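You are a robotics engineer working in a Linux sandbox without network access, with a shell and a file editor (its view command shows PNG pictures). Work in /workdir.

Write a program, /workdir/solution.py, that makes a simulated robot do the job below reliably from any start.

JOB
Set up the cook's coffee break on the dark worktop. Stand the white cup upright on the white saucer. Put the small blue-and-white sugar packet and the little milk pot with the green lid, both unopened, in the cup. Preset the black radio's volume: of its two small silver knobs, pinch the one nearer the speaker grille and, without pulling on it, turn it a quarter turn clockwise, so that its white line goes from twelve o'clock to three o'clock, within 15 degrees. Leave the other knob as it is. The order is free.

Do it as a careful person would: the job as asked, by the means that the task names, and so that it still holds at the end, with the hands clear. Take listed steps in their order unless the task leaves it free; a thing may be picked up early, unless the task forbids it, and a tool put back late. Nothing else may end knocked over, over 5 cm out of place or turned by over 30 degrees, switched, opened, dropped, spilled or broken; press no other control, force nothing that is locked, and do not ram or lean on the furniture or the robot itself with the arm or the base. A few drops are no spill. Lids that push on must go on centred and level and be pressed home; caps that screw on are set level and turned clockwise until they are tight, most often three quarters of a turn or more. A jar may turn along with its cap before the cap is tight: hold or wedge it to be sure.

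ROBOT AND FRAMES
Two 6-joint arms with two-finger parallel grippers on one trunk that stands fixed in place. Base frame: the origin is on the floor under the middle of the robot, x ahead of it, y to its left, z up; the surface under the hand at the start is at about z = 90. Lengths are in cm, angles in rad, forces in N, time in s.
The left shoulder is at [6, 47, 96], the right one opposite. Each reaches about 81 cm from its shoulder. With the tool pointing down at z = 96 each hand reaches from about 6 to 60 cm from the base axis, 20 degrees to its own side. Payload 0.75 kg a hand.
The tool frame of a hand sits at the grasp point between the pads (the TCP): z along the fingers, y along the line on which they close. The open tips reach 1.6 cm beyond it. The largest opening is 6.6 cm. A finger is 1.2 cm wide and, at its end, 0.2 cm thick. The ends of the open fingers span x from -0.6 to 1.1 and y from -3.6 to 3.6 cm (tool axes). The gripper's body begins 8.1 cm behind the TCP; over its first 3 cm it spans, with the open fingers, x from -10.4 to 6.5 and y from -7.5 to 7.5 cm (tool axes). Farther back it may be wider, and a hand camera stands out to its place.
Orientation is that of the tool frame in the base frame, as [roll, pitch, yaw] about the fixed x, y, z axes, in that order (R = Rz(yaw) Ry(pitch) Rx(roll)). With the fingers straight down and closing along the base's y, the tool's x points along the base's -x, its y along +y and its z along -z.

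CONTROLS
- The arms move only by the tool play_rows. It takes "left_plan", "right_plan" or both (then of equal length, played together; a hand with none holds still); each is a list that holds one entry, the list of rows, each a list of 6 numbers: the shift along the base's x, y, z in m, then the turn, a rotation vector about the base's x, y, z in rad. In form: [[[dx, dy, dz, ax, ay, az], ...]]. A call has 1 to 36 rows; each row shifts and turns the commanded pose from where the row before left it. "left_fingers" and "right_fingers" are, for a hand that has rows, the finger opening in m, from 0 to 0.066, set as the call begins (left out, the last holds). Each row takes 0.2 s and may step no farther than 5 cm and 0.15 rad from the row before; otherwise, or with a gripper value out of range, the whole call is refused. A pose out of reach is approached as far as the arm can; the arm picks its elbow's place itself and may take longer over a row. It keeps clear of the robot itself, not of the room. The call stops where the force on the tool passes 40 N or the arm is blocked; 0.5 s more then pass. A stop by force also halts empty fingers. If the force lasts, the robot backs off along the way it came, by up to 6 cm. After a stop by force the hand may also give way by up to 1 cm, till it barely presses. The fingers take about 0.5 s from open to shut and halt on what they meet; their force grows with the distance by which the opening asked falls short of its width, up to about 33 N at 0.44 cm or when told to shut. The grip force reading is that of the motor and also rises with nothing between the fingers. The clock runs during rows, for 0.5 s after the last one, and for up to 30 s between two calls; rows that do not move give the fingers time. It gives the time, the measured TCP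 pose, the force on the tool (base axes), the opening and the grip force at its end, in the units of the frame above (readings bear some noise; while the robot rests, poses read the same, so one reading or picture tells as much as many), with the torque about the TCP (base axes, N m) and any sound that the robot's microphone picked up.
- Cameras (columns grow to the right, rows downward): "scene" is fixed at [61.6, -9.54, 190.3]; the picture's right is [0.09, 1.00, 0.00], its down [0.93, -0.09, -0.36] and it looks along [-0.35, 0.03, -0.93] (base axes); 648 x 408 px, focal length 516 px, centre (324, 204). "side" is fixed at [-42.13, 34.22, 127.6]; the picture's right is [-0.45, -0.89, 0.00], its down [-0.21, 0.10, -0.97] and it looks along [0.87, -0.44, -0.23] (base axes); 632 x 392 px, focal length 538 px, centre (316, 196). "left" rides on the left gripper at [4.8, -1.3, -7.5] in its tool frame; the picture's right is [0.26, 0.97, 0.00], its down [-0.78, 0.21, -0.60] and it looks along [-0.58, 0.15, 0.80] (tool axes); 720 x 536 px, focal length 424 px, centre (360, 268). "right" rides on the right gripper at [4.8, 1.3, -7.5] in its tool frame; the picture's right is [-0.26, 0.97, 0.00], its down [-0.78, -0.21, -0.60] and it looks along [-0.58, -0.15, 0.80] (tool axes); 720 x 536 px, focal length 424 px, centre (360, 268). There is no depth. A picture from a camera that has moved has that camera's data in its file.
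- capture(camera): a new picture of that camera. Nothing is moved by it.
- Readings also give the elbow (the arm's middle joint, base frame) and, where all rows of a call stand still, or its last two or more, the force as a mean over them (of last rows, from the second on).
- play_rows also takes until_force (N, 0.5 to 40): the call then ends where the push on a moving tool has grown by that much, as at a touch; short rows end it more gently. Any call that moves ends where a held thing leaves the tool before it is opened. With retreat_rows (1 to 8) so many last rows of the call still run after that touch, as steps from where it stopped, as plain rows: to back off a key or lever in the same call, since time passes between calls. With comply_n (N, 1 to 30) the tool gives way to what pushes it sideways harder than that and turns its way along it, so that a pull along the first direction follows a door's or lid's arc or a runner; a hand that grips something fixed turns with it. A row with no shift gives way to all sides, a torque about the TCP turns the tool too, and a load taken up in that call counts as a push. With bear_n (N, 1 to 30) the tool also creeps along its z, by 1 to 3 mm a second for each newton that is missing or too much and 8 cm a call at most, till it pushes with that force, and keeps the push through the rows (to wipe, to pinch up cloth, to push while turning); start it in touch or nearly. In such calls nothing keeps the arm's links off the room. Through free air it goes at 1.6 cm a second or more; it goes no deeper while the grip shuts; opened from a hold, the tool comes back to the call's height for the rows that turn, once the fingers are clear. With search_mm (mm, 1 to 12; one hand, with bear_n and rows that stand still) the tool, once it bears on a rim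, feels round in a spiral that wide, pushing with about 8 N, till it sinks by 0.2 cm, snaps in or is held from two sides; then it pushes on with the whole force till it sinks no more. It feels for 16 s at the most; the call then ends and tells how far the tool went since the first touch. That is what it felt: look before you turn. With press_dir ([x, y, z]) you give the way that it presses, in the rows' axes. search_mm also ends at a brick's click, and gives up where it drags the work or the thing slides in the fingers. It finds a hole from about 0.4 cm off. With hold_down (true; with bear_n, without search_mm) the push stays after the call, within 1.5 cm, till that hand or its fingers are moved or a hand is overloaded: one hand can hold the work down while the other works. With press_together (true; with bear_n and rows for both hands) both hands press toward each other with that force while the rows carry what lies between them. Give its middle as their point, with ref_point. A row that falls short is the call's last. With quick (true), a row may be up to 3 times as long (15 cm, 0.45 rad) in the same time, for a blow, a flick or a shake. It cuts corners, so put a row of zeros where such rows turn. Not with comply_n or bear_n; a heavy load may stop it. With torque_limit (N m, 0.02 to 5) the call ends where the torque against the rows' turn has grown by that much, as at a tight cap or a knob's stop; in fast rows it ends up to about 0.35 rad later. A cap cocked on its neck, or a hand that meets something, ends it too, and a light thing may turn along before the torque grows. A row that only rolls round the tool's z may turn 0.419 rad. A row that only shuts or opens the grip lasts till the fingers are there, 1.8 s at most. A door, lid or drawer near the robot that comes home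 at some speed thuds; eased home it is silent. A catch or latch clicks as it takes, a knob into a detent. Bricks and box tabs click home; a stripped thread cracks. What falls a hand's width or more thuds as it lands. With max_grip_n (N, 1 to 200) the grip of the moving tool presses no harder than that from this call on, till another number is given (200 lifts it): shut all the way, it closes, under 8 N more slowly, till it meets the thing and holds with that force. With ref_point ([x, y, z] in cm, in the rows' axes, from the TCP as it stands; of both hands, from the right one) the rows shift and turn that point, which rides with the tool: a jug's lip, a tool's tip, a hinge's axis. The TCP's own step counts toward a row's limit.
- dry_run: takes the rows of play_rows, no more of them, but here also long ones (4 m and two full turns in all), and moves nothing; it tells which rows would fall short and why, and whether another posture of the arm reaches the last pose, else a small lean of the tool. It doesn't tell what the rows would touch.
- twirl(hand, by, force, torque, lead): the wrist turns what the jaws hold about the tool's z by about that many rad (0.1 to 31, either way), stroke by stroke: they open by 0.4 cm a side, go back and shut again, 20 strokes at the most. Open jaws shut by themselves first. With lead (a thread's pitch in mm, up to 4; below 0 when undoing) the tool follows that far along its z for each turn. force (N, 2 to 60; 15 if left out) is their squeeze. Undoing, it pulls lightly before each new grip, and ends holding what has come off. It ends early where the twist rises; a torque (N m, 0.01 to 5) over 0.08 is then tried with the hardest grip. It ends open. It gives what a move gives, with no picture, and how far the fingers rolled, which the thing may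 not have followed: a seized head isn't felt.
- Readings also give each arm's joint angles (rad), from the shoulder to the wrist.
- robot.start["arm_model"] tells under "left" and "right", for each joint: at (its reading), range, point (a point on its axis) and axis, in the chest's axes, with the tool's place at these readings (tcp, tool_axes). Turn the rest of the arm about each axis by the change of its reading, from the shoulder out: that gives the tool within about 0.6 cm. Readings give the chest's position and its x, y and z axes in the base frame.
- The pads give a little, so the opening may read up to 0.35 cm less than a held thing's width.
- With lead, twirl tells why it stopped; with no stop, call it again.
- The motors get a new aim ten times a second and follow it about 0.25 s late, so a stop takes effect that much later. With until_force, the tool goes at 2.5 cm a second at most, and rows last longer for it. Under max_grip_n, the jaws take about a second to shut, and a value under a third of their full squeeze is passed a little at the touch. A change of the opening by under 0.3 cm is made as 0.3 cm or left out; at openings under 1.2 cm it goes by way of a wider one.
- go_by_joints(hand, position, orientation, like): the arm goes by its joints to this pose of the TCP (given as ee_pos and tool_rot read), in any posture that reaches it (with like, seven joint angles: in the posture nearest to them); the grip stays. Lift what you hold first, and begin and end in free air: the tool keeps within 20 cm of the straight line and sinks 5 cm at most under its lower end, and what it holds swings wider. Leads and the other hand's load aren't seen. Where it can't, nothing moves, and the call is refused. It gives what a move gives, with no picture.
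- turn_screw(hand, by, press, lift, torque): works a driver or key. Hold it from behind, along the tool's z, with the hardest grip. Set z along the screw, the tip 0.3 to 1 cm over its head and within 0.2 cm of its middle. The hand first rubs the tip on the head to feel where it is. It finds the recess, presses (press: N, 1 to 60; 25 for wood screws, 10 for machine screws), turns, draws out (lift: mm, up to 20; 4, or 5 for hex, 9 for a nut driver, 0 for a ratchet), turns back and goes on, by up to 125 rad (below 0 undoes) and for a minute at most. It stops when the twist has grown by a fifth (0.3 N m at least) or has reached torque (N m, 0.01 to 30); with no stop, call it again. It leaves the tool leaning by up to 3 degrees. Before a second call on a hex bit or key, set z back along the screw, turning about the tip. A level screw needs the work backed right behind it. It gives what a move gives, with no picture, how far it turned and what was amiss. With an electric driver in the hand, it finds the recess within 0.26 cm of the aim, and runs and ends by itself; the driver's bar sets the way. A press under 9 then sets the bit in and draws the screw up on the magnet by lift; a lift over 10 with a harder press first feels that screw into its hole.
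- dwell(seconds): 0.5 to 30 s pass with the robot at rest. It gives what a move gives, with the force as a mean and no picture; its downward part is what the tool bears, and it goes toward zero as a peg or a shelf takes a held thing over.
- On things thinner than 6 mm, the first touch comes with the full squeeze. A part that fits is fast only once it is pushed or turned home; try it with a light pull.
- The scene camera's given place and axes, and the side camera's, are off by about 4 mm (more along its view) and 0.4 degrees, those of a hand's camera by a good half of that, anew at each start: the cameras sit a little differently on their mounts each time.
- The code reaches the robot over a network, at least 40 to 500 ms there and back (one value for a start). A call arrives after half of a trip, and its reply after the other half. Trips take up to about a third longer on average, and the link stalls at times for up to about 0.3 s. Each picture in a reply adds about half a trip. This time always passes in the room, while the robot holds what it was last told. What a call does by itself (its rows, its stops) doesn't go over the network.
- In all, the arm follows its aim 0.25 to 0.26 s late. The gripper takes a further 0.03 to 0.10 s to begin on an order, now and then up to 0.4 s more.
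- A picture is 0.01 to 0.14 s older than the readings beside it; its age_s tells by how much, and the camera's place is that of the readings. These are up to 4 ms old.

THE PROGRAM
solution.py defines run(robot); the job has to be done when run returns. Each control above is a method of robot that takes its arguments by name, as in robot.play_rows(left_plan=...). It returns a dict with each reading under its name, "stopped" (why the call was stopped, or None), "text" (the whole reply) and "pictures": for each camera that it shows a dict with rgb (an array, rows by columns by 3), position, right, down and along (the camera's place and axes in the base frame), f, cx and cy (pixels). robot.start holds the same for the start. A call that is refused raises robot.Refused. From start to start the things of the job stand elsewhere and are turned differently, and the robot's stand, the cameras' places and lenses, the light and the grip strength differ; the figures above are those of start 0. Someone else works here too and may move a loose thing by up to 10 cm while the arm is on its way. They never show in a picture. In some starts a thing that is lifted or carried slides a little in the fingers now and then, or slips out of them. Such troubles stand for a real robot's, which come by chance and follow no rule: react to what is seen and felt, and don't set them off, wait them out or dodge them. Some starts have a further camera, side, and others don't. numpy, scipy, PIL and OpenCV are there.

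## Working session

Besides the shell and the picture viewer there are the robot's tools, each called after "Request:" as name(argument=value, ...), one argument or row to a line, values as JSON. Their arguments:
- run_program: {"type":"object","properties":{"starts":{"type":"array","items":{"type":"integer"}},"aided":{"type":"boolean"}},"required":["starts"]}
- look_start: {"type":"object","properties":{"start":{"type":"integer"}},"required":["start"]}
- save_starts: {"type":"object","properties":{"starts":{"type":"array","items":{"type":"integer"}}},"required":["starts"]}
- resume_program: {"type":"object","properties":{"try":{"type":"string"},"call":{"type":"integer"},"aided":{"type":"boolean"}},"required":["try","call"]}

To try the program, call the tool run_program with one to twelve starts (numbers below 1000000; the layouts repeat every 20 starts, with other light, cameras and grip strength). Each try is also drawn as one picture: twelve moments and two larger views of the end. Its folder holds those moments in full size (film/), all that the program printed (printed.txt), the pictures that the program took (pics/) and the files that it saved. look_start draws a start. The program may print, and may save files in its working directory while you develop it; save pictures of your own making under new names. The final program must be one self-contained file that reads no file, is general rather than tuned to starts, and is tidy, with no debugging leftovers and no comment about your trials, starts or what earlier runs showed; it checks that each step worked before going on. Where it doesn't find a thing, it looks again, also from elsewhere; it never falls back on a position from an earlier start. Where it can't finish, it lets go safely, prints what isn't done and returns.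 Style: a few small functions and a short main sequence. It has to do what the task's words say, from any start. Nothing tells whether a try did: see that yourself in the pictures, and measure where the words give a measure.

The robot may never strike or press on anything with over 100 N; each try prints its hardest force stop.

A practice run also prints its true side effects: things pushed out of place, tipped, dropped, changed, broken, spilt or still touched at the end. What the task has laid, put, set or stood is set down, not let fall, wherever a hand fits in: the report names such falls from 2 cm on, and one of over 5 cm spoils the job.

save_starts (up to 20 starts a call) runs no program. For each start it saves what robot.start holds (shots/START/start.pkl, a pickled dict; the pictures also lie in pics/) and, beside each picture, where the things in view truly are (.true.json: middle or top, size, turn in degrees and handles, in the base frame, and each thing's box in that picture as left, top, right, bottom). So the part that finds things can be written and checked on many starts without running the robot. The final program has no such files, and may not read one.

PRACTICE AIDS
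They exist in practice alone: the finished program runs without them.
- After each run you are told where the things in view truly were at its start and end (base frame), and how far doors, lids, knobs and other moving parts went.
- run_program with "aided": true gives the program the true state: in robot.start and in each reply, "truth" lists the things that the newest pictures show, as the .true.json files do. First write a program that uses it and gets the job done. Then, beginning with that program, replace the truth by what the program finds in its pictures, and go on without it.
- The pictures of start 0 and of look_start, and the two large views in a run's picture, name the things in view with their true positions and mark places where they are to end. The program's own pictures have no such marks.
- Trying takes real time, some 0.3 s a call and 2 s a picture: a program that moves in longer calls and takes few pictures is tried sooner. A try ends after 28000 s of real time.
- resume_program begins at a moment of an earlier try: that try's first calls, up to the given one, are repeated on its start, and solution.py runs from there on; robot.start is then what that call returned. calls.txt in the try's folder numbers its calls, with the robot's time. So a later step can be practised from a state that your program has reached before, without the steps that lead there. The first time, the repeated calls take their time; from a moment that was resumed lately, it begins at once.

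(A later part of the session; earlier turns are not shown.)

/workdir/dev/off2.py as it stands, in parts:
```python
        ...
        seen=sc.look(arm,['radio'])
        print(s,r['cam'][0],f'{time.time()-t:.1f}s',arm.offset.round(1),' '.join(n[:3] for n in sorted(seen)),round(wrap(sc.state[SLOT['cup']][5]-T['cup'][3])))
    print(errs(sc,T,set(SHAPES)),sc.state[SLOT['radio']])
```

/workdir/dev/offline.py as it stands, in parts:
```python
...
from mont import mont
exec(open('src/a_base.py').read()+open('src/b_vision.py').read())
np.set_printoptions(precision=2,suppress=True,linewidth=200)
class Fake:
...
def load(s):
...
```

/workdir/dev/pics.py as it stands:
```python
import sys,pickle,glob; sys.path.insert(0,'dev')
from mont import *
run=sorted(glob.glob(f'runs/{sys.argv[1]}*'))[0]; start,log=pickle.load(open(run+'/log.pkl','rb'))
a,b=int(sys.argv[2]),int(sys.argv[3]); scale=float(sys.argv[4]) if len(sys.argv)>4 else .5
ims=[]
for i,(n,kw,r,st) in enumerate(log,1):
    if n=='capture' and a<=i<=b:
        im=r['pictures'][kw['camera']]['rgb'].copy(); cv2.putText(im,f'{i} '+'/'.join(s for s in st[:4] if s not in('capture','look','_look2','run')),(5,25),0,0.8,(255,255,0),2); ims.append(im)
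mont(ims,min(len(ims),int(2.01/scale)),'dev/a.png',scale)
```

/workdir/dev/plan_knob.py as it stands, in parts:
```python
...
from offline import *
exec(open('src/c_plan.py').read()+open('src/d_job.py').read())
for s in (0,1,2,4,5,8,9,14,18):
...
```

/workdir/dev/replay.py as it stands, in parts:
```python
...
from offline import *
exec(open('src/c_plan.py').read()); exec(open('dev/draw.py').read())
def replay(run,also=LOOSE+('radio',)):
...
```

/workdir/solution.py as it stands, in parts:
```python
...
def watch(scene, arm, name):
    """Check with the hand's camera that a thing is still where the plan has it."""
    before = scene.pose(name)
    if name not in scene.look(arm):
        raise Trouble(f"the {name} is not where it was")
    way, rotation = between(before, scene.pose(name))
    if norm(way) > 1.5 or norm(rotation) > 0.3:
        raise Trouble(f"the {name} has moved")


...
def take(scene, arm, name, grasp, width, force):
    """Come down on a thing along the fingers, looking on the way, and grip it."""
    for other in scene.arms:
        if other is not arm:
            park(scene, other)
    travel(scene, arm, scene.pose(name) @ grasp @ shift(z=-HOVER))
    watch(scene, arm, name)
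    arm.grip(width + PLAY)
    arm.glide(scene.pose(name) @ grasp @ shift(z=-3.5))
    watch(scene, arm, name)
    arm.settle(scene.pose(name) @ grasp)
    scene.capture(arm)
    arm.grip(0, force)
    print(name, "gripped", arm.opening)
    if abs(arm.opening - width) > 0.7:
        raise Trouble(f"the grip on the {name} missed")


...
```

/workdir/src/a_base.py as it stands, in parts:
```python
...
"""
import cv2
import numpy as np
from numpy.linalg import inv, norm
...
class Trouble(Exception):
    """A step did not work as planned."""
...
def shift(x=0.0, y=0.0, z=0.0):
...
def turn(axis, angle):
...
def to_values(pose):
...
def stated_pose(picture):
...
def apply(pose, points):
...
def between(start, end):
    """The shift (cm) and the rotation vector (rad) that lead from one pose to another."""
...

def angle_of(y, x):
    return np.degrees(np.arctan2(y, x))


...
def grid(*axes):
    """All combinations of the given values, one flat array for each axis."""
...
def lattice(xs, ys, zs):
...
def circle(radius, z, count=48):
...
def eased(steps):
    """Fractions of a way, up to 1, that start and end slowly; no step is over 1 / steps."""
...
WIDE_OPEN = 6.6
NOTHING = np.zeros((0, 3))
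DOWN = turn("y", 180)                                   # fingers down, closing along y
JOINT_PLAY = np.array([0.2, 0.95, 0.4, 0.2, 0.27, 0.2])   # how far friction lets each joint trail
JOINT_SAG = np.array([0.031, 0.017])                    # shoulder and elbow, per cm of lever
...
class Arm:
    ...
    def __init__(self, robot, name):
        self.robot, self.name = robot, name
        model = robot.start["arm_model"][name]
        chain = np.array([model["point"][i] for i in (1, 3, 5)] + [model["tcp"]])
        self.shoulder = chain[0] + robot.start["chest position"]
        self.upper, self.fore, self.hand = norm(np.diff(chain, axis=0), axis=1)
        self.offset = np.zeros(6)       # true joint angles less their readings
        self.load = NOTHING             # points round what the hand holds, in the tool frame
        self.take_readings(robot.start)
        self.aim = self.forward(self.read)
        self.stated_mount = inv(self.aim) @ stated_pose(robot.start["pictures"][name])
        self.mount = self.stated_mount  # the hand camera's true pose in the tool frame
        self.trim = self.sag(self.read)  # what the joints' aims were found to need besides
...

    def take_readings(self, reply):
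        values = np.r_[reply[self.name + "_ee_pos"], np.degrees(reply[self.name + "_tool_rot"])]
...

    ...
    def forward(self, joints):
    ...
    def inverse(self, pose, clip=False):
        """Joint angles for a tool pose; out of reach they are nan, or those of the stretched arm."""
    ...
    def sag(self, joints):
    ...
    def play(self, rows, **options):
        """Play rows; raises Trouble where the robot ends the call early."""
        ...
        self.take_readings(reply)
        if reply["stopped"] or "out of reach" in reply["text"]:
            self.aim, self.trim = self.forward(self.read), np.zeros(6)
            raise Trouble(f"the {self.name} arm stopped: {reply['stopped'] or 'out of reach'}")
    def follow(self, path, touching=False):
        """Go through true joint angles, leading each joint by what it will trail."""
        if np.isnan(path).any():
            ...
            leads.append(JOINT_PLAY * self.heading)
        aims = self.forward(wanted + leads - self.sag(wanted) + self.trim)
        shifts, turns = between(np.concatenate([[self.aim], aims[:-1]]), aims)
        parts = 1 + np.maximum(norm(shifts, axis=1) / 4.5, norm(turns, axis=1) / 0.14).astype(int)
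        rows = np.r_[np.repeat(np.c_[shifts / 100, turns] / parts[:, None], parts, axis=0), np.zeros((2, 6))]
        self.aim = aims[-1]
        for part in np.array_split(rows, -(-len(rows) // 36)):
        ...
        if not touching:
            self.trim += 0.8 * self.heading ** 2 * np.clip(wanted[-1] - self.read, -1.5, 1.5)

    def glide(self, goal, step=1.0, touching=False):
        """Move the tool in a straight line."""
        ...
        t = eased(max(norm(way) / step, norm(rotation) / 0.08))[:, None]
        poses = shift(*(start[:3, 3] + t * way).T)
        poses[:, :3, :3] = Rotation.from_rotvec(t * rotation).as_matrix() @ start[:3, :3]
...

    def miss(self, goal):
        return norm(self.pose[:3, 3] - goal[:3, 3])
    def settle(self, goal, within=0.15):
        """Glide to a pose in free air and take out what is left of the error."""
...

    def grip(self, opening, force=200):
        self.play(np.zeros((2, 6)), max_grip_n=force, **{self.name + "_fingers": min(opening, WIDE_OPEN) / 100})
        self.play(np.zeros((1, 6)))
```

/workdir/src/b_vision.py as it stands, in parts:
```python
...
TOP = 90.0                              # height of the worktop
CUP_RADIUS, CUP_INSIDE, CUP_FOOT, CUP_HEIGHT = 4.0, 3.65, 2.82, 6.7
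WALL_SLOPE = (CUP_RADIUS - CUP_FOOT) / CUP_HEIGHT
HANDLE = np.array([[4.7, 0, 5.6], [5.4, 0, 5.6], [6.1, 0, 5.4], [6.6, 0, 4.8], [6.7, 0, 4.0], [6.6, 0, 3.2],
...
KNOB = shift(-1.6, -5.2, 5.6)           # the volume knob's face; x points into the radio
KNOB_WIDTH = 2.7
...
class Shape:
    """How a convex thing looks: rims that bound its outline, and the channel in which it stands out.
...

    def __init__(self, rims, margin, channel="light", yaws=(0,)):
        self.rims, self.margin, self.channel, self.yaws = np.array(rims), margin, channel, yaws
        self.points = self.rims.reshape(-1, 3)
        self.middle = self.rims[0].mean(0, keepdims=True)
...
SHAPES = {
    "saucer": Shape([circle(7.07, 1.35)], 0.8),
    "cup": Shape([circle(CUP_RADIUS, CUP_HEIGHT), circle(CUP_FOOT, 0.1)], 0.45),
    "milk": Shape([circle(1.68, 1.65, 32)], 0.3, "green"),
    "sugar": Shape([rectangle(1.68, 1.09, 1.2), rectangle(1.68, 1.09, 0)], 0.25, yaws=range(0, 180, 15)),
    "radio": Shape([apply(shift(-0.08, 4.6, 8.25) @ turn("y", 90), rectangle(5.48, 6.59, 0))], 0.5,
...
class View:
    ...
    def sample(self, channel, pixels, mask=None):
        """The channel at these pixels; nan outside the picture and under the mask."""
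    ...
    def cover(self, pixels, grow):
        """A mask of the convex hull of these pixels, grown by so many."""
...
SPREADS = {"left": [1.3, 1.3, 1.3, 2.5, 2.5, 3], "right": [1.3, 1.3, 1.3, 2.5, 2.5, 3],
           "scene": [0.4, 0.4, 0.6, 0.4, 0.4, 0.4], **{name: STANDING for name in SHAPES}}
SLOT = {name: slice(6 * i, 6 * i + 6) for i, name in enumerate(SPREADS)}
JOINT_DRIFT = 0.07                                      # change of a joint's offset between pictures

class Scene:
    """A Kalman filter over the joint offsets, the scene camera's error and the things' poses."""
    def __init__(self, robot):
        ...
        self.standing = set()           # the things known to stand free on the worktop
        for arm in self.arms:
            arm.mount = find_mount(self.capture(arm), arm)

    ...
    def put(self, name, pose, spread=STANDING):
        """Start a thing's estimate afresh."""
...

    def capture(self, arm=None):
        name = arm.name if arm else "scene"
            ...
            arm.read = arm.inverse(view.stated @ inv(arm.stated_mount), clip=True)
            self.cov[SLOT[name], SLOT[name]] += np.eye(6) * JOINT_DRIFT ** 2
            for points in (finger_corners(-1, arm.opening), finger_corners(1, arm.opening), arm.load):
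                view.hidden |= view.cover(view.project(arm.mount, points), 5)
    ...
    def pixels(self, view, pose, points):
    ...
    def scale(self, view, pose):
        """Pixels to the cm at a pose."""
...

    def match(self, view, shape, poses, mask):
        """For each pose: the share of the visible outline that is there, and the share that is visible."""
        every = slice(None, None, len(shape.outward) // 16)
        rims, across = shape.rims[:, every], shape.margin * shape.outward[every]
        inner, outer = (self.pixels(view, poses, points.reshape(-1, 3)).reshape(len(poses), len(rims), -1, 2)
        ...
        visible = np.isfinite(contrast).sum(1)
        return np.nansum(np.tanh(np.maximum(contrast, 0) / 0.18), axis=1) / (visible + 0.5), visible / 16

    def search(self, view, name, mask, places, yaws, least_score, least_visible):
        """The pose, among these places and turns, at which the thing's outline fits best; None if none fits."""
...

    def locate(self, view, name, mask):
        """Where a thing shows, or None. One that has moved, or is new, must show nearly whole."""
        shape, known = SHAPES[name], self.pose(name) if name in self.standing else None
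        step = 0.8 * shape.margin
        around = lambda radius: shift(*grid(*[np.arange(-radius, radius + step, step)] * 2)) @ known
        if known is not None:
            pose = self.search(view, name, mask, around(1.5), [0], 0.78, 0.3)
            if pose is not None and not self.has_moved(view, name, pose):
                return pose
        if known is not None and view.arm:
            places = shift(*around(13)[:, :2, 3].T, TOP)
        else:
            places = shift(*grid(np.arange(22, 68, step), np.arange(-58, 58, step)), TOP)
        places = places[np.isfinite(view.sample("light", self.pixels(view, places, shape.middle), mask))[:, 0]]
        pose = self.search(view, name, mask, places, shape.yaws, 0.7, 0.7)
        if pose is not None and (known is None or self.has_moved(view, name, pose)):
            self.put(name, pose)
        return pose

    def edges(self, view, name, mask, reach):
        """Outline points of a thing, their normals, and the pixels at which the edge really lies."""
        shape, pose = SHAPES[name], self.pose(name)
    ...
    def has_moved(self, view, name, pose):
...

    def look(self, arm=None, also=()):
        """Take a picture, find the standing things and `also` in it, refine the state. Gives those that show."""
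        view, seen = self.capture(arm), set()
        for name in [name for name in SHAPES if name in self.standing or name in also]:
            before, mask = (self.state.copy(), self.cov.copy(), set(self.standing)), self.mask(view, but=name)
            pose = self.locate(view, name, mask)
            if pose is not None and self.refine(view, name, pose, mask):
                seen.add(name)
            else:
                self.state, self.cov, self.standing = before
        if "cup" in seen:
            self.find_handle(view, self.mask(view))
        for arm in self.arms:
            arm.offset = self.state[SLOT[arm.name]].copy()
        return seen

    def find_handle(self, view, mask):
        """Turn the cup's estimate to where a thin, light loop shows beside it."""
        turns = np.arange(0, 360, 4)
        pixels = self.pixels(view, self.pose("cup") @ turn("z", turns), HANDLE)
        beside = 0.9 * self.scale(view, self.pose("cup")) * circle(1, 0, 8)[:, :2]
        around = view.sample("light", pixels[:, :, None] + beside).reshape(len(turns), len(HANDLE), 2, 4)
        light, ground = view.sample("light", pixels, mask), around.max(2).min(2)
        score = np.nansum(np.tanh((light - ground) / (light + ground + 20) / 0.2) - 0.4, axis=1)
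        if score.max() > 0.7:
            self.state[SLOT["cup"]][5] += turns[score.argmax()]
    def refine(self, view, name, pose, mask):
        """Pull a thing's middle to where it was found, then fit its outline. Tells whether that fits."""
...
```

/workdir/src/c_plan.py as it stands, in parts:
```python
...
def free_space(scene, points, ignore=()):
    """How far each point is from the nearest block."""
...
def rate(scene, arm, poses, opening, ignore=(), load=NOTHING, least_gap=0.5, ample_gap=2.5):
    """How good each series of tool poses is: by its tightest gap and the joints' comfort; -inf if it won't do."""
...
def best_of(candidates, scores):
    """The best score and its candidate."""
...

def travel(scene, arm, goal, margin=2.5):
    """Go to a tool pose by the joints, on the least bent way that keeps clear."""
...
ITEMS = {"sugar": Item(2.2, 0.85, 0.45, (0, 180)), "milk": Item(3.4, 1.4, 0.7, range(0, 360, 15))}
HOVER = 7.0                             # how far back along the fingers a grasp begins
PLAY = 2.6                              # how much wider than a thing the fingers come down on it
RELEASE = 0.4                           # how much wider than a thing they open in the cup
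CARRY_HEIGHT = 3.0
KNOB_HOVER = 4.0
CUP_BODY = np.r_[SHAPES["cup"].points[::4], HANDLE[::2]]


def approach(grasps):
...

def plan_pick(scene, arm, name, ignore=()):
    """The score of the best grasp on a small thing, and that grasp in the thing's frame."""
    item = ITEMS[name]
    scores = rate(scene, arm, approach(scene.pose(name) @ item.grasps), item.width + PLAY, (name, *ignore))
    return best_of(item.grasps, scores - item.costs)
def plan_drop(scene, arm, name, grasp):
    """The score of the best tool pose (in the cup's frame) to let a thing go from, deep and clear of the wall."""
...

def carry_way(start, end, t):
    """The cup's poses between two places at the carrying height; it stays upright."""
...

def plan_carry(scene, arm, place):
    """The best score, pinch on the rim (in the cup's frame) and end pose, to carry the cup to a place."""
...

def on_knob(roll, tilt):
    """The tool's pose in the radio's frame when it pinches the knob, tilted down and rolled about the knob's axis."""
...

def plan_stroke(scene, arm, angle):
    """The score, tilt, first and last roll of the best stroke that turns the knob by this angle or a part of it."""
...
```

```bash
cd /workdir && python - <<'E'
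p='src/a_base.py'; s=open(p).read()
s=s.replace("JOINT_PLAY = np.array([0.2, 0.95, 0.4, 0.2, 0.27, 0.2])   #","JOINT_PLAY = np.array([0.15, 0.95, 0.3, 0.15, 0.2, 0.15])  #")
old=s[s.index("        self.aim = self.forward(self.read)\n        self.stated_mount"):s.index("    def take_readings(")]
new='''        self.stated_mount = inv(self.forward(self.read)) @ stated_pose(robot.start["pictures"][name])
        self.mount = self.stated_mount  # the hand camera's true pose in the tool frame
        self.aim = self.forward(self.read - self.sag(self.read))    # the pose that the motors are told
        self.heading = np.zeros(6)      # the way that each joint last moved

'''
s=s.replace(old,new)
s=s.replace("self.aim, self.trim = self.forward(self.read), np.zeros(6)","self.aim = self.forward(self.read)")
s=s.replace(" - self.sag(wanted) + self.trim)"," - self.sag(wanted))")
s=s.replace("np.zeros((2, 6))]\n        self.aim","np.zeros((3, 6))]\n        self.aim")
s=s.replace('''            self.trim += 0.8 * self.heading ** 2 * np.clip(wanted[-1] - self.read, -1.5, 1.5)
''','''            way, rotation = between(self.forward(wanted[-1]), self.forward(self.read))
            self.aim = moved(self.aim, 0.7 * np.clip(way, -1, 1), 0.7 * np.clip(rotation, -0.03, 0.03))
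''')
old=s[s.index("        poses = shift(*(start[:3, 3] + t * way).T)"):s.index("    def miss(")]
new='''        self.follow(self.inverse(moved(start, t * way, t * rotation)), touching)

'''
s=s.replace(old,new)
s=s.replace('''def angle_of(''','''def moved(pose, way, rotation):
    """The pose after such a shift and turn."""
    result = shift(*(pose[:3, 3] + way).T)
    result[..., :3, :3] = Rotation.from_rotvec(rotation).as_matrix() @ pose[:3, :3]
    return result


def angle_of(''')
s=s.replace('''        """Go through true joint angles, leading each joint by what it will trail."""''','''        """Go through true joint angles, leading each joint by what it will trail; in free air, learn from the miss."""''')
s=s.replace('''    def grip(self, opening, force=200):
        self.play(np.zeros((2, 6)), max_grip_n=force, **{self.name + "_fingers": min(opening, WIDE_OPEN) / 100})
        self.play(np.zeros((1, 6)))''','''    def grip(self, opening, force=200):
        self.play(np.zeros((3, 6)), max_grip_n=force, **{self.name + "_fingers": min(opening, WIDE_OPEN) / 100})''')
open(p,'w').write(s)

p='src/b_vision.py'; s=open(p).read()
s=s.replace('''WALL_SLOPE =''','''SEAT = shift(z=0.75)                    # where the cup stands in the saucer's frame
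WALL_SLOPE =''')
old=s[s.index("    def match(self"):s.index("        rims, across = shape.rims")]
new='''    def match(self, view, shape, poses, mask):
        """For each pose: the share of the visible outline that is there, and the share that is visible."""
        every = slice(None, None, len(shape.outward) // 16 if len(poses) > 1000 else 1)
'''
s=s.replace(old,new)
s=s.replace("/ (visible + 0.5), visible / 16","/ (visible + 0.5), visible / rims.shape[1]")
old=s[s.index("    def locate(self"):s.index("    def edges(self")]
new='''    def locate(self, view, name, mask):
        """Where a thing shows, or None. Far from where it was, it must show nearly whole."""
        shape, known, near = SHAPES[name], self.pose(name), None
        step = 0.8 * shape.margin
        around = lambda radius: shift(*grid(*[np.arange(-radius, radius + step, step)] * 2)) @ known
        if name in self.standing:
            near = self.search(view, name, mask, around(1.5), [0], 0.78, shape.least_visible)
            if near is not None and not self.has_moved(view, name, near):
                return near
        if name in self.standing and view.arm:
            places = shift(*around(13)[:, :2, 3].T, TOP)
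        else:
            places = shift(*grid(np.arange(22, 68, step), np.arange(-58, 58, step)), TOP)
        places = places[np.isfinite(view.sample("light", self.pixels(view, places, shape.middle), mask))[:, 0]]
        far = self.search(view, name, mask, places, shape.yaws, 0.7, 0.7)
        pose = near if far is None else far
        if pose is not None and (name not in self.standing or self.has_moved(view, name, pose)):
            self.put(name, pose)
        return pose

'''
s=s.replace(old,new)
s=s.replace('''channel="light", yaws=(0,)):
        self.rims, self.margin, self.channel, self.yaws = np.array(rims), margin, channel, yaws
''','''channel="light", yaws=(0,), least_visible=0.3):
        self.rims, self.margin, self.channel, self.yaws = np.array(rims), margin, channel, yaws
        self.least_visible = least_visible
''')
s=s.replace("Shape([circle(7.07, 1.35)], 0.8)","Shape([circle(7.07, 1.35)], 0.8, least_visible=0.12)")
old=s[s.index("    def look(self"):s.index("    def find_handle(self")]
new='''    def look(self, arm=None, also=()):
        """Take a picture, find the standing things and `also` in it, and refine the state.

        Gives True for each thing that shows and False for each that should show but doesn't."""
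        view, shown = self.capture(arm), {}
        for name, shape in SHAPES.items():
            if name not in self.standing and name not in also:
                continue
            before, mask = (self.state.copy(), self.cov.copy(), set(self.standing)), self.mask(view, but=name)
            pose = self.locate(view, name, mask)
            if pose is not None and self.refine(view, name, pose, mask):
                shown[name] = True
                continue
            self.state, self.cov, self.standing = before
            score, visible = self.match(view, shape, self.pose(name)[None], mask)
            if name in self.standing and visible[0] >= shape.least_visible and score[0] < 0.5:
                shown[name] = False
        if shown.get("cup"):
            self.find_handle(view, self.mask(view))
        for each in self.arms:
            each.offset = self.state[SLOT[each.name]].copy()
        self.view = view
        return shown

'''
s=s.replace(old,new)
s=s.replace('''    def capture(self''','''    def loosen(self, name, spread):
        """Allow for a change of about this much."""
        self.cov[SLOT[name], SLOT[name]] += np.diag(np.square(spread))

    def capture(self''')
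s=s.replace('''            self.cov[SLOT[name], SLOT[name]] += np.eye(6) * JOINT_DRIFT ** 2
''','''            self.loosen(name, JOINT_DRIFT)
''')
s=s.replace('''JOINT_DRIFT = 0.07                                      #''','''NUDGED = np.array([0.5, 0.5, 0.03, 0.2, 0.2, 2])        # spread of a thing that the hand has touched
JOINT_DRIFT = np.full(6, 0.07)                          #''')
s=s.replace('''        for arm in self.arms:
            arm.mount = find_mount''','''        self.in_cup = set()
        self.view = None                # the last picture that was looked at
        for arm in self.arms:
            arm.mount = find_mount''')
s+='''

def shows_in_cup(scene, name):
    """Whether the last picture has a patch of the thing's colour inside the cup's rim."""
    view, cup = scene.view, scene.pose("cup")
    mouth = view.cover(scene.pixels(view, cup, circle(CUP_INSIDE - 0.4, CUP_HEIGHT)), 0) > view.hidden
    channel, least = {"milk": ("green", 25), "sugar": ("blue", 0.1)}[name]
    colour = view.channels[channel][mouth]
    return mouth.any() and (colour > np.median(colour) + least).sum() > 0.5 * scene.scale(view, cup) ** 2


def line_angle(scene):
    """The knob's white line in the last picture, clockwise from twelve o'clock; None if it isn't plain."""
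    angles, offsets = grid(np.arange(-135, 225), np.arange(-0.21, 0.22, 0.03))
    frames = scene.pose("radio") @ KNOB @ turn("x", angles) @ shift(y=offsets)
    strips = lattice([0], [-0.26, -0.05, 0.05, 0.26], np.arange(0.55, 1.1, 0.05))
    light = scene.view.sample("light", scene.pixels(scene.view, frames, strips), scene.view.hidden)
    light = light.reshape(len(frames), 4, -1)
    line, beside = light[:, 1:3].mean(1), light[:, ::3].max(1)
    scores = np.nan_to_num((line - beside) / (line + beside + 20)).mean(1) * (1 - 2 * offsets ** 2)
    return angles[scores.argmax()] if scores.max() > 0.12 else None
'''
open(p,'w').write(s)

p='src/c_plan.py'; s=open(p).read()
s=s.replace('''def travel(scene''','''def first_is_best(plans):
    return max(plans, key=lambda plan: plan[0])


def travel(scene''')
s=s.replace('''def plan_pick(scene, arm, name, ignore=()):''','''def plan_pick(scene, arm, name):''').replace("(name, *ignore))","(name,))")
s=s.replace('''def carry_way(''','''def plan_transfer(scene, name):
    """The score, arm, grasp and drop of the best way to put a small thing in the cup."""
    plans = []
    for arm in scene.arms:
        picking, grasp = plan_pick(scene, arm, name)
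        dropping, drop = plan_drop(scene, arm, name, grasp)
        plans.append((picking + dropping, arm, grasp, drop))
    return first_is_best(plans)


def carry_way(''')
old=s[s.index("def plan_carry("):s.index("def on_knob(")]
new='''def plan_carry(scene, place):
    """The score, arm, pinch on the rim and end pose (both in the things' frames) to carry the cup to a place."""
    cup, plans = scene.pose("cup"), [(-np.inf, None, None, None)]
    side, flip, lean = grid(np.arange(60, 301, 15), (0, 180), (-35, -25, -12, 0, 12, 25, 35))
    pinches = (turn("z", side - 90) @ shift(0, 3.7, CUP_HEIGHT - 1.2) @ turn("x", -10) @ turn("z", flip)
               @ turn("y", lean) @ DOWN @ shift(-0.3, 0, -0.6))
    turns = np.arange(-120, 121, 20)
    ends = turn("z", to_values(cup)[5] - to_values(place)[5] + turns)
    ways = np.concatenate([carry_way(cup, place @ ends, np.linspace(0, 1, 6)), place @ ends[:, None]], axis=1)
    ignore = ("cup", "handle", *["saucer"] * (max(cup[2, 3], place[2, 3]) > TOP + 0.3))
    for arm in scene.arms:
        scores = rate(scene, arm, approach(cup @ pinches), PLAY, ("cup",), ample_gap=2) - 0.03 * abs(lean)
        for pinch, score in zip(pinches[np.isfinite(scores)], scores[np.isfinite(scores)]):
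            poses = np.concatenate([ways @ pinch, ways[:, -1:] @ pinch @ shift(z=-HOVER)], axis=1)
            on_the_way = rate(scene, arm, poses, PLAY, ignore, apply(inv(pinch), CUP_BODY))
            total, end = best_of(ends, score + on_the_way - 0.002 * abs(turns))
            plans.append((total, arm, pinch, end))
    return first_is_best(plans)


def plan_stopover(scene, next_score):
    """A free spot for the cup from which the next move scores best, and the plan to carry it there."""
    nearest = min(scene.pose(name)[0, 3] for name in scene.standing)
    spots = shift(*grid(nearest + np.arange(0, 10, 3), np.arange(-21, 22, 3)), TOP)
    spots = spots[free_space(scene, spots[:, :3, 3], ("cup", "handle")) > CUP_RADIUS + 3]
    plans, trial = [(-np.inf, None, None)], copy.copy(scene)
    for spot in spots:
        carry = plan_carry(scene, spot)
        if np.isfinite(carry[0]):
            trial.state = scene.state.copy()
            trial.state[SLOT["cup"]] = to_values(spot @ carry[3])
            plans.append((next_score(trial) + 0.5 * carry[0], spot, carry))
    return first_is_best(plans)


'''
s=s.replace(old,new)
old=s[s.index("def plan_stroke("):]
new='''def plan_stroke(scene, angle):
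    """The score, arm, tilt and rolls (run-up, first, last) of the best stroke that turns the knob toward an angle."""
    tilt, first, most = grid((24, 28, 32), np.arange(-50, 51, 5), (48, 32))
    rolls = np.c_[first - np.sign(angle) * RUN_UP, first, first + np.clip(angle, -most, most)]
    poses = scene.pose("radio") @ on_knob(rolls, tilt[:, None])
    poses = np.concatenate([shift(-KNOB_HOVER) @ poses[:, :1], poses, shift(-KNOB_HOVER) @ poses[:, -1:]], axis=1)
    plans = []
    for arm in scene.arms:
        scores = rate(scene, arm, poses, None, least_gap=1.0, ample_gap=2.2) + 0.03 * abs(rolls[:, 2] - first)
        plans.append((scores.max(), arm, tilt[scores.argmax()], rolls[scores.argmax()]))
    return first_is_best(plans)


def plan_view(scene, arm, target, distance, lean, bearing):
    """The score and tool pose of a view of a point, about from this distance, lean of the tool and bearing."""
    turned, leaned, farther = grid(np.arange(-80, 81, 5), np.arange(-10, 21, 10), np.arange(0.9, 1.6, 0.1))
    sighted = arm.mount[:3, 3] + np.outer(distance * farther, arm.mount[:3, 2])
    poses = shift(*target) @ turn("z", turned) @ turn("y", -lean - leaned) @ DOWN @ shift(*-sighted.T)
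    scores = rate(scene, arm, poses[:, None], WIDE_OPEN, least_gap=5, ample_gap=5)
    return best_of(poses, scores - 0.03 * abs(turned - bearing) - 0.05 * abs(leaned) - 3 * abs(farther - 1))
'''
s=s.replace(old,new)
s=s.replace('''KNOB_HOVER = 4.0
''','''KNOB_HOVER = 4.0
RUN_UP = 7                              # roll made with open fingers, which takes up the joints' play
''')
open(p,'w').write(s)
p='src/a_base.py'; s=open(p).read()
s=s.replace("import cv2\n","import copy\n\nimport cv2\n"); open(p,'w').write(s)
E
cat > src/d_job.py <<'E'


# ---------------------------------------------------------------- looking round

def park(scene, but=None):
    for arm in scene.arms:
        goal = shift(26, arm.shoulder[1], TOP + 23) @ DOWN
        if arm is not but and arm.miss(goal) > 6:
            travel(scene, arm, goal)


def look_at(scene, target, distance, lean, bearing, arms=None, also=()):
    """Look at a point with the hand that can do it best. Gives the things that showed."""
    plans = [(*plan_view(scene, arm, target, distance, lean, -np.sign(arm.shoulder[1]) * bearing), arm)
             for arm in arms or scene.arms]
    score, pose, arm = first_is_best(plans)
    if not np.isfinite(score):
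        return set()
    park(scene, but=arm)
    travel(scene, arm, pose, margin=5)
    return {name for name, shown in scene.look(arm, also).items() if shown}


def survey(scene):
    """Find everything anew, from above and with both hands, which also measures the joints' offsets."""
    park(scene)
    for name in scene.standing | {"left", "right"}:
        scene.loosen(name, NUDGED if name in SHAPES else 0.3 * np.array(SPREADS[name]))
    wanted, seen = set(SHAPES) - scene.in_cup, set()
    scene.look(None, wanted - {"radio"})
    places = [scene.pose(name)[:3, 3] for name in scene.standing - {"radio"}] or [np.array([42, 0, TOP])]
    for arm in scene.arms:
        for view in ((36, 0, 10), (32, 0, 55), (38, 12, -25)):
            seen |= look_at(scene, np.mean(places, axis=0), *view, [arm], wanted)
    if "cup" not in seen and "saucer" in seen and "cup" not in scene.standing:
        scene.put("cup", scene.pose("saucer") @ SEAT)
    unconfirmed = [scene.pose(name)[:3, 3] for name in scene.standing - seen]
    for target in unconfirmed + [(x, y, TOP) for x in (34, 48) for y in (-32, -11, 11, 32)]:
        if wanted - seen:
            seen |= look_at(scene, target, 30, 0, 30, also=wanted - seen)
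    scene.standing &= seen


def need(scene, *names):
    missing = sorted(set(names) - scene.standing)
    if missing:
        raise Trouble(f"not found: {', '.join(missing)}")


def watch(scene, arm, name):
    """Check with the hand's camera that a thing is still where the plan has it."""
    before = scene.pose(name)
    missing = scene.look(arm).get(name) is False
    way, rotation = between(before, scene.pose(name))
    if missing or norm(way) > 1.5 or norm(rotation) > 0.35:
        raise Trouble(f"the {name} is not where it was")


# ---------------------------------------------------------------- handling

def take(scene, arm, name, grasp, width, force, body):
    """Come down on a thing along the fingers, looking on the way, and grip it."""
    park(scene, but=arm)
    travel(scene, arm, scene.pose(name) @ grasp @ shift(z=-HOVER))
    watch(scene, arm, name)
    arm.grip(width + PLAY)
    arm.glide(scene.pose(name) @ grasp @ shift(z=-3.5))
    watch(scene, arm, name)
    arm.settle(scene.pose(name) @ grasp, within=0.22)
    arm.grip(0, force)
    if not 0.4 * width < arm.opening < width + 0.5:
        raise Trouble(f"the grip on the {name} missed")
    arm.load = apply(inv(arm.pose) @ scene.pose(name), body)
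    scene.standing.remove(name)


def release(arm, by):
    """Open by so much, draw the fingers back along themselves and open wide."""
    arm.grip(arm.opening + by)
    arm.load = NOTHING
    arm.glide(arm.pose @ shift(z=-HOVER), step=1.5)
    arm.grip(WIDE_OPEN)


def check_grip(arm, opening):
    if arm.opening < 0.4 * opening:
        arm.load = NOTHING
        raise Trouble("what the hand held has slipped out")


def drop_in_cup(scene, arm, name, drop):
    """Lower the held thing into the cup."""
    held = arm.opening
    arm.glide(arm.pose @ shift(z=-HOVER), step=1.5)
    travel(scene, arm, scene.pose("cup") @ drop @ shift(z=-HOVER - 1))
    watch(scene, arm, "cup")
    arm.glide(scene.pose("cup") @ drop @ shift(z=-4.5))
    watch(scene, arm, "cup")
    check_grip(arm, held)
    arm.glide(scene.pose("cup") @ drop, touching=True)
    release(arm, RELEASE + 0.2)
    scene.loosen("cup", NUDGED)


def transfer(scene, name):
    """Pick a small thing up and put it in the cup; if that goes wrong, back where it was."""
    score, arm, grasp, drop = plan_transfer(scene, name)
    if score < 1.5:
        better, spot, carry = plan_stopover(scene, lambda trial: plan_transfer(trial, name)[0])
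        if better > score + 3:
            move_cup(scene, *carry[1:], lambda: spot)
            score, arm, grasp, drop = plan_transfer(scene, name)
    if not np.isfinite(score):
        raise Trouble(f"no arm can bring the {name} to the cup")
    take(scene, arm, name, grasp, ITEMS[name].width, 6, np.r_[circle(2.1, 1.8, 8), circle(2.1, 0, 8)])
    origin, held = arm.pose, arm.opening
    try:
        drop_in_cup(scene, arm, name, drop)
    except Trouble:
        check_grip(arm, held)
        if len(arm.load):
            travel(scene, arm, origin @ shift(z=-HOVER))
            arm.glide(origin, touching=True)
            release(arm, PLAY)
        raise
    scene.look(arm)


def carry(arm, pinch, end):
    """Lift the pinched cup, carry it level and bring it to just over its end pose."""
    start = arm.pose @ inv(pinch)
    arm.glide(carry_way(start, end, np.zeros(1))[0] @ pinch, step=0.6)
    arm.follow(arm.inverse(carry_way(start, end, eased(norm(between(start, end)[0]) / 2 + 3)) @ pinch))


def set_down(scene, arm, pinch, end):
    arm.glide(shift(z=0.8) @ end @ pinch)
    arm.glide(shift(z=-0.6) @ end @ pinch, step=0.3, touching=True)
    scene.put("cup", end, NUDGED)
    release(arm, 1.4)


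def move_cup(scene, arm, pinch, end, place):
    """Carry the cup by its rim to `place()`; if that goes wrong, back to where it stood."""
    take(scene, arm, "cup", pinch, 0.35, 200, CUP_BODY)
    origin, held = scene.pose("cup"), arm.opening
    pinch = inv(origin) @ arm.pose
    try:
        carry(arm, pinch, place() @ end)
        check_grip(arm, held)
        watch(scene, arm, "saucer")
    except Trouble:
        check_grip(arm, held)
        carry(arm, pinch, origin)
        set_down(scene, arm, pinch, origin)
        raise
    set_down(scene, arm, pinch, place() @ end)
    scene.look(arm)


def read_knob(scene):
    """Look down on the knob, so that it mirrors the dark worktop, and read its line."""
    for lean, bearing in ((18, 0), (8, 25), (25, -20)):
        target = (scene.pose("radio") @ KNOB @ shift(0, 3.5, 1))[:3, 3]
        if "radio" in look_at(scene, target, 27, lean, bearing) and line_angle(scene) is not None:
            return line_angle(scene)
    raise Trouble("the knob's line does not show")


def stroke_knob(scene, angle, force):
    """Pinch the knob and roll the hand about its axis, by this angle or as much of it as there is room for."""
    score, arm, tilt, (run_up, first, last) = plan_stroke(scene, angle)
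    if not np.isfinite(score):
        raise Trouble("there is no room to turn the knob")
    at = lambda roll, back=0: scene.pose("radio") @ shift(-back) @ on_knob(roll, tilt)
    park(scene, but=arm)
    travel(scene, arm, at(run_up, KNOB_HOVER))
    watch(scene, arm, "radio")
    arm.grip(KNOB_WIDTH + 1.1)
    for pose in (at(run_up, 2), at(run_up), at((run_up + first) / 2), at(first)):
        arm.glide(pose)
    arm.grip(0, force)
    scene.loosen("radio", NUDGED)
    if abs(arm.opening - KNOB_WIDTH) > 0.5:
        raise Trouble("the grip on the knob missed")
    arm.follow(arm.inverse(at(first + (last - first) * eased(abs(last - first) / 4), back=-0.05)), touching=True)
    arm.grip(KNOB_WIDTH + 1.1)
    arm.glide(shift(-KNOB_HOVER) @ arm.pose)
    arm.grip(WIDE_OPEN)


# ---------------------------------------------------------------- the job

def put_in_cup(scene, name):
    need(scene, "cup", "radio")
    if name in scene.standing:
        transfer(scene, name)
    else:
        look_at(scene, scene.pose("cup")[:3, 3], 22, -25, 40)
    if not shows_in_cup(scene, name):
        raise Trouble(f"the {name} does not show in the cup")
    scene.in_cup.add(name)


def stand_on_saucer(scene):
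    need(scene, "cup", "saucer", "radio")
    seat = lambda: scene.pose("saucer") @ SEAT
    off_centre = lambda: norm(between(seat(), scene.pose("cup"))[0])
    if off_centre() > 1:
        if not np.isfinite(plan_carry(scene, seat())[0]):
            score, spot, plan = plan_stopover(scene, lambda trial: plan_carry(trial, seat())[0])
            if np.isfinite(score):
                move_cup(scene, *plan[1:], lambda: spot)
        score, *plan = plan_carry(scene, seat())
        if not np.isfinite(score):
            raise Trouble("no arm can bring the cup to the saucer")
        move_cup(scene, *plan, seat)
    if not {"cup", "saucer"} <= look_at(scene, seat()[:3, 3], 32, 15, 20) or off_centre() > 1:
        raise Trouble("the cup does not show on the middle of the saucer")


def set_volume(scene):
    need(scene, "radio")
    for force in (10, 10, 14, 20, 30, None):
        rest = 90 - read_knob(scene)
        if abs(rest) <= 6:
            return
        if force:
            stroke_knob(scene, rest, force)
    raise Trouble("the knob does not reach three o'clock")


def let_go(scene):
    """Set down whatever is still held, and get the fingers out of where they are."""
    for arm in scene.arms:
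        try:
            if len(arm.load):
                height = apply(arm.pose, arm.load)[:, 2].min() - TOP
                arm.glide(shift(z=-height) @ arm.pose, step=0.5, touching=True)
        except Trouble as trouble:
            print("While setting down,", trouble)
        if arm.opening < WIDE_OPEN - 0.3:
            release(arm, 1.0)


def attempt(scene, step, *args):
    """Do a step, after a new survey each time that it goes wrong. Tells whether it worked."""
    for _ in range(5):
        try:
            if not scene.surveyed:
                let_go(scene)
                survey(scene)
                scene.surveyed = True
            step(scene, *args)
            return True
        except (Trouble, scene.robot.Refused) as trouble:
            print("Looking again, since", trouble)
            scene.surveyed = False
    return False


def run(robot):
    scene = Scene(robot)
    scene.surveyed = False
    done = {"the sugar packet in the cup": attempt(scene, put_in_cup, "sugar"),
            "the milk pot in the cup": attempt(scene, put_in_cup, "milk"),
            "the cup on the saucer": attempt(scene, stand_on_saucer),
            "the volume knob at three o'clock": attempt(scene, set_volume)}
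    try:
        let_go(scene)
        park(scene)
    except (Trouble, robot.Refused) as trouble:
        print("The arms are not parked, since", trouble)
    for goal, worked in done.items():
        print("Done:" if worked else "Not done:", goal)
E
cat > dev/debug.py <<'E'


# ======== development only
import pickle as _pickle, traceback as _tb, time as _time, inspect as _inspect, builtins as _b
np.set_printoptions(precision=2, suppress=True, linewidth=200)
_detail = open("detail.txt", "w"); _R = None
def _say(*a): _b.print(f"[{_R.n} {_R.clock:.0f}s]", *a, file=_detail, flush=True)
def print(*a): _say(*a); _b.print(f"[{_R.n}]", *a)
class _Logged:
    def __init__(s, robot):
        s._r, s.start, s.Refused, s.log, s.n, s.clock = robot, robot.start, robot.Refused, [], 0, 0
    def __getattr__(s, name):
        if name.startswith("__"): raise AttributeError(name)
        f = getattr(s._r, name)
        def call(**kw):
            r = f(**kw); s.n += 1
            stack = [x.function for x in _inspect.stack(0)[1:12] if not x.function.startswith("_w")]
            s.log.append((name, kw, r, stack)); s.clock = r.get("clock", s.clock)
            if r.get("stopped"): print(f"STOPPED {r['stopped']} in {stack[:5]}")
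            extra = [l for l in r["text"].split("\n") if l and not l.startswith(("left", "right", "chest", "clock"))]
            if name == "play_rows" and extra: _say("TEXT", extra)
            return r
        return call
def _wrap(owner, name, show):
    f = getattr(owner, name) if owner else globals()[name]
    def _w(*a, **k):
        r = f(*a, **k); _say(name, _inspect.stack(0)[1].function + ":", show(r, *a, **k)); return r
    setattr(owner, name, _w) if owner else globals().__setitem__(name, _w)
_tilt = lambda p: round(float(np.degrees(np.arccos(-p[2, 2]))))
_wrap(Scene, "look", lambda r, s, arm=None, *a: (arm.name if arm else "scene") + " " + " ".join(f"{n[:3]}{s.state[SLOT[n]][[0,1,5]].round(1)}" if ok else f"{n}:GONE" for n, ok in r.items()))
_wrap(Arm, "glide", lambda r, s, goal, *a, **k: f"{s.name} off {s.pose[:3,3] - goal[:3,3]} at {goal[:3,3].round(1)}")
_wrap(Arm, "grip", lambda r, s, o, *a, **k: f"{s.name} {o:.1f} -> {s.opening}")
_wrap(None, "line_angle", lambda r, *a: r)
_wrap(None, "shows_in_cup", lambda r, s, n: (n, r))
_wrap(None, "plan_stroke", lambda r, *a: (round(r[0], 1), r[1].name, r[2], r[3]))
_wrap(None, "take", lambda r, s, arm, name, g, *a: (arm.name, name, _tilt(g)))
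_wrap(None, "plan_stopover", lambda r, *a: (r[0], None if r[1] is None else r[1][:2, 3]))
_run = run
def run(robot):
    global _R
    _R = _Logged(robot); t = _time.process_time()
    try:
        _run(_R)
    except Exception:
        print(_tb.format_exc())
    _pickle.dump((robot.start, _R.log), open("log.pkl", "wb"))
    _say(f"END cpu {_time.process_time() - t:.0f}")
E
dev/build.sh debug
cat > dev/plan_test.py <<'E'
import sys; sys.path.insert(0,'dev')
from offline import *
exec(open('src/c_plan.py').read()+open('src/d_job.py').read())
tl=lambda g: f'{np.degrees(np.arccos(-g[2,2])):.0f}'
for s in range(int(sys.argv[1]),int(sys.argv[2])):
    d,T=load(s); sc=Scene(Fake(d))
    for n,p in T.items(): sc.put(n,shift(*p[:3])@turn('z',p[3]))
    t=time.time(); out=[]
    for n in ITEMS:
        sco,a,g,dp=plan_transfer(sc,n)
        if sco<1.5:
            b,spot,c=plan_stopover(sc,lambda tr:plan_transfer(tr,n)[0])
            out.append(f'[{sco:.1f} stop {b:.1f}'+(f' {spot[:2,3]} {c[1].name[0]}{c[0]:.1f}({tl(c[2])})]' if spot is not None else ']'))
            if b>sco+3: sc.put('cup',spot@c[3]); sco,a,g,dp=plan_transfer(sc,n)
        out.append(f'{n[0]}{a.name[0]}:{sco:.1f}({tl(g)},{tl(dp)},{dp[2,3]:.1f})'); sc.standing.remove(n)
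    seat=sc.pose('saucer')@SEAT; c=plan_carry(sc,seat)
    if c[0]<-9:
        b,spot,c=plan_stopover(sc,lambda tr:plan_carry(tr,seat)[0]); out.append(f'[stop {b:.1f} {spot[:2,3]} {c[1].name[0]}{c[0]:.1f}({tl(c[2])})]'); sc.put('cup',spot@c[3]); c=plan_carry(sc,seat)
    out.append(f'c{c[1].name[0]}:{c[0]:.1f}({tl(c[2])})'); sc.put('cup',seat@c[3])
    k=plan_stroke(sc,90); out.append(f'k{k[1].name[0]}:{k[0]:.1f} {k[2]} {k[3]}')
    print(s,' '.join(out).replace('-inf','X'),f'{time.time()-t:.1f}s')
E
python dev/plan_test.py 0 10 > /tmp/o.txt & python dev/plan_test.py 10 20 > /tmp/o2.txt; wait; cat /tmp/o.txt /tmp/o2.txt
```

```text
1108 solution.pyTraceback (most recent call last):
  File "/workdir/dev/plan_test.py", line 16, in <module>
    seat=sc.pose('saucer')@SEAT; c=plan_carry(sc,seat)
                                   ~~~~~~~~~~^^^^^^^^^
  File "<string>", line 171, in plan_carry
TypeError: can't multiply sequence by non-int of type 'numpy.bool'
Traceback (most recent call last):
  File "/workdir/dev/plan_test.py", line 16, in <module>
    seat=sc.pose('saucer')@SEAT; c=plan_carry(sc,seat)
                                   ~~~~~~~~~~^^^^^^^^^
  File "<string>", line 171, in plan_carry
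TypeError: can't multiply sequence by non-int of type 'numpy.bool'
```

```bash
cd /workdir; ls; wc -l src/*.py; cat dev/build.sh
```

```text
dev
pics
runs
shots
solution.py
src
start0
  222 src/a_base.py
  343 src/b_vision.py
  221 src/c_plan.py
  275 src/d_job.py
 1061 total
#!/bin/bash
cd /workdir; cat src/[a-z]_*.py > solution.py
[ "$1" = debug ] && cat dev/debug.py >> solution.py
python -c "import ast;ast.parse(open('solution.py').read())" && wc -l solution.py
```

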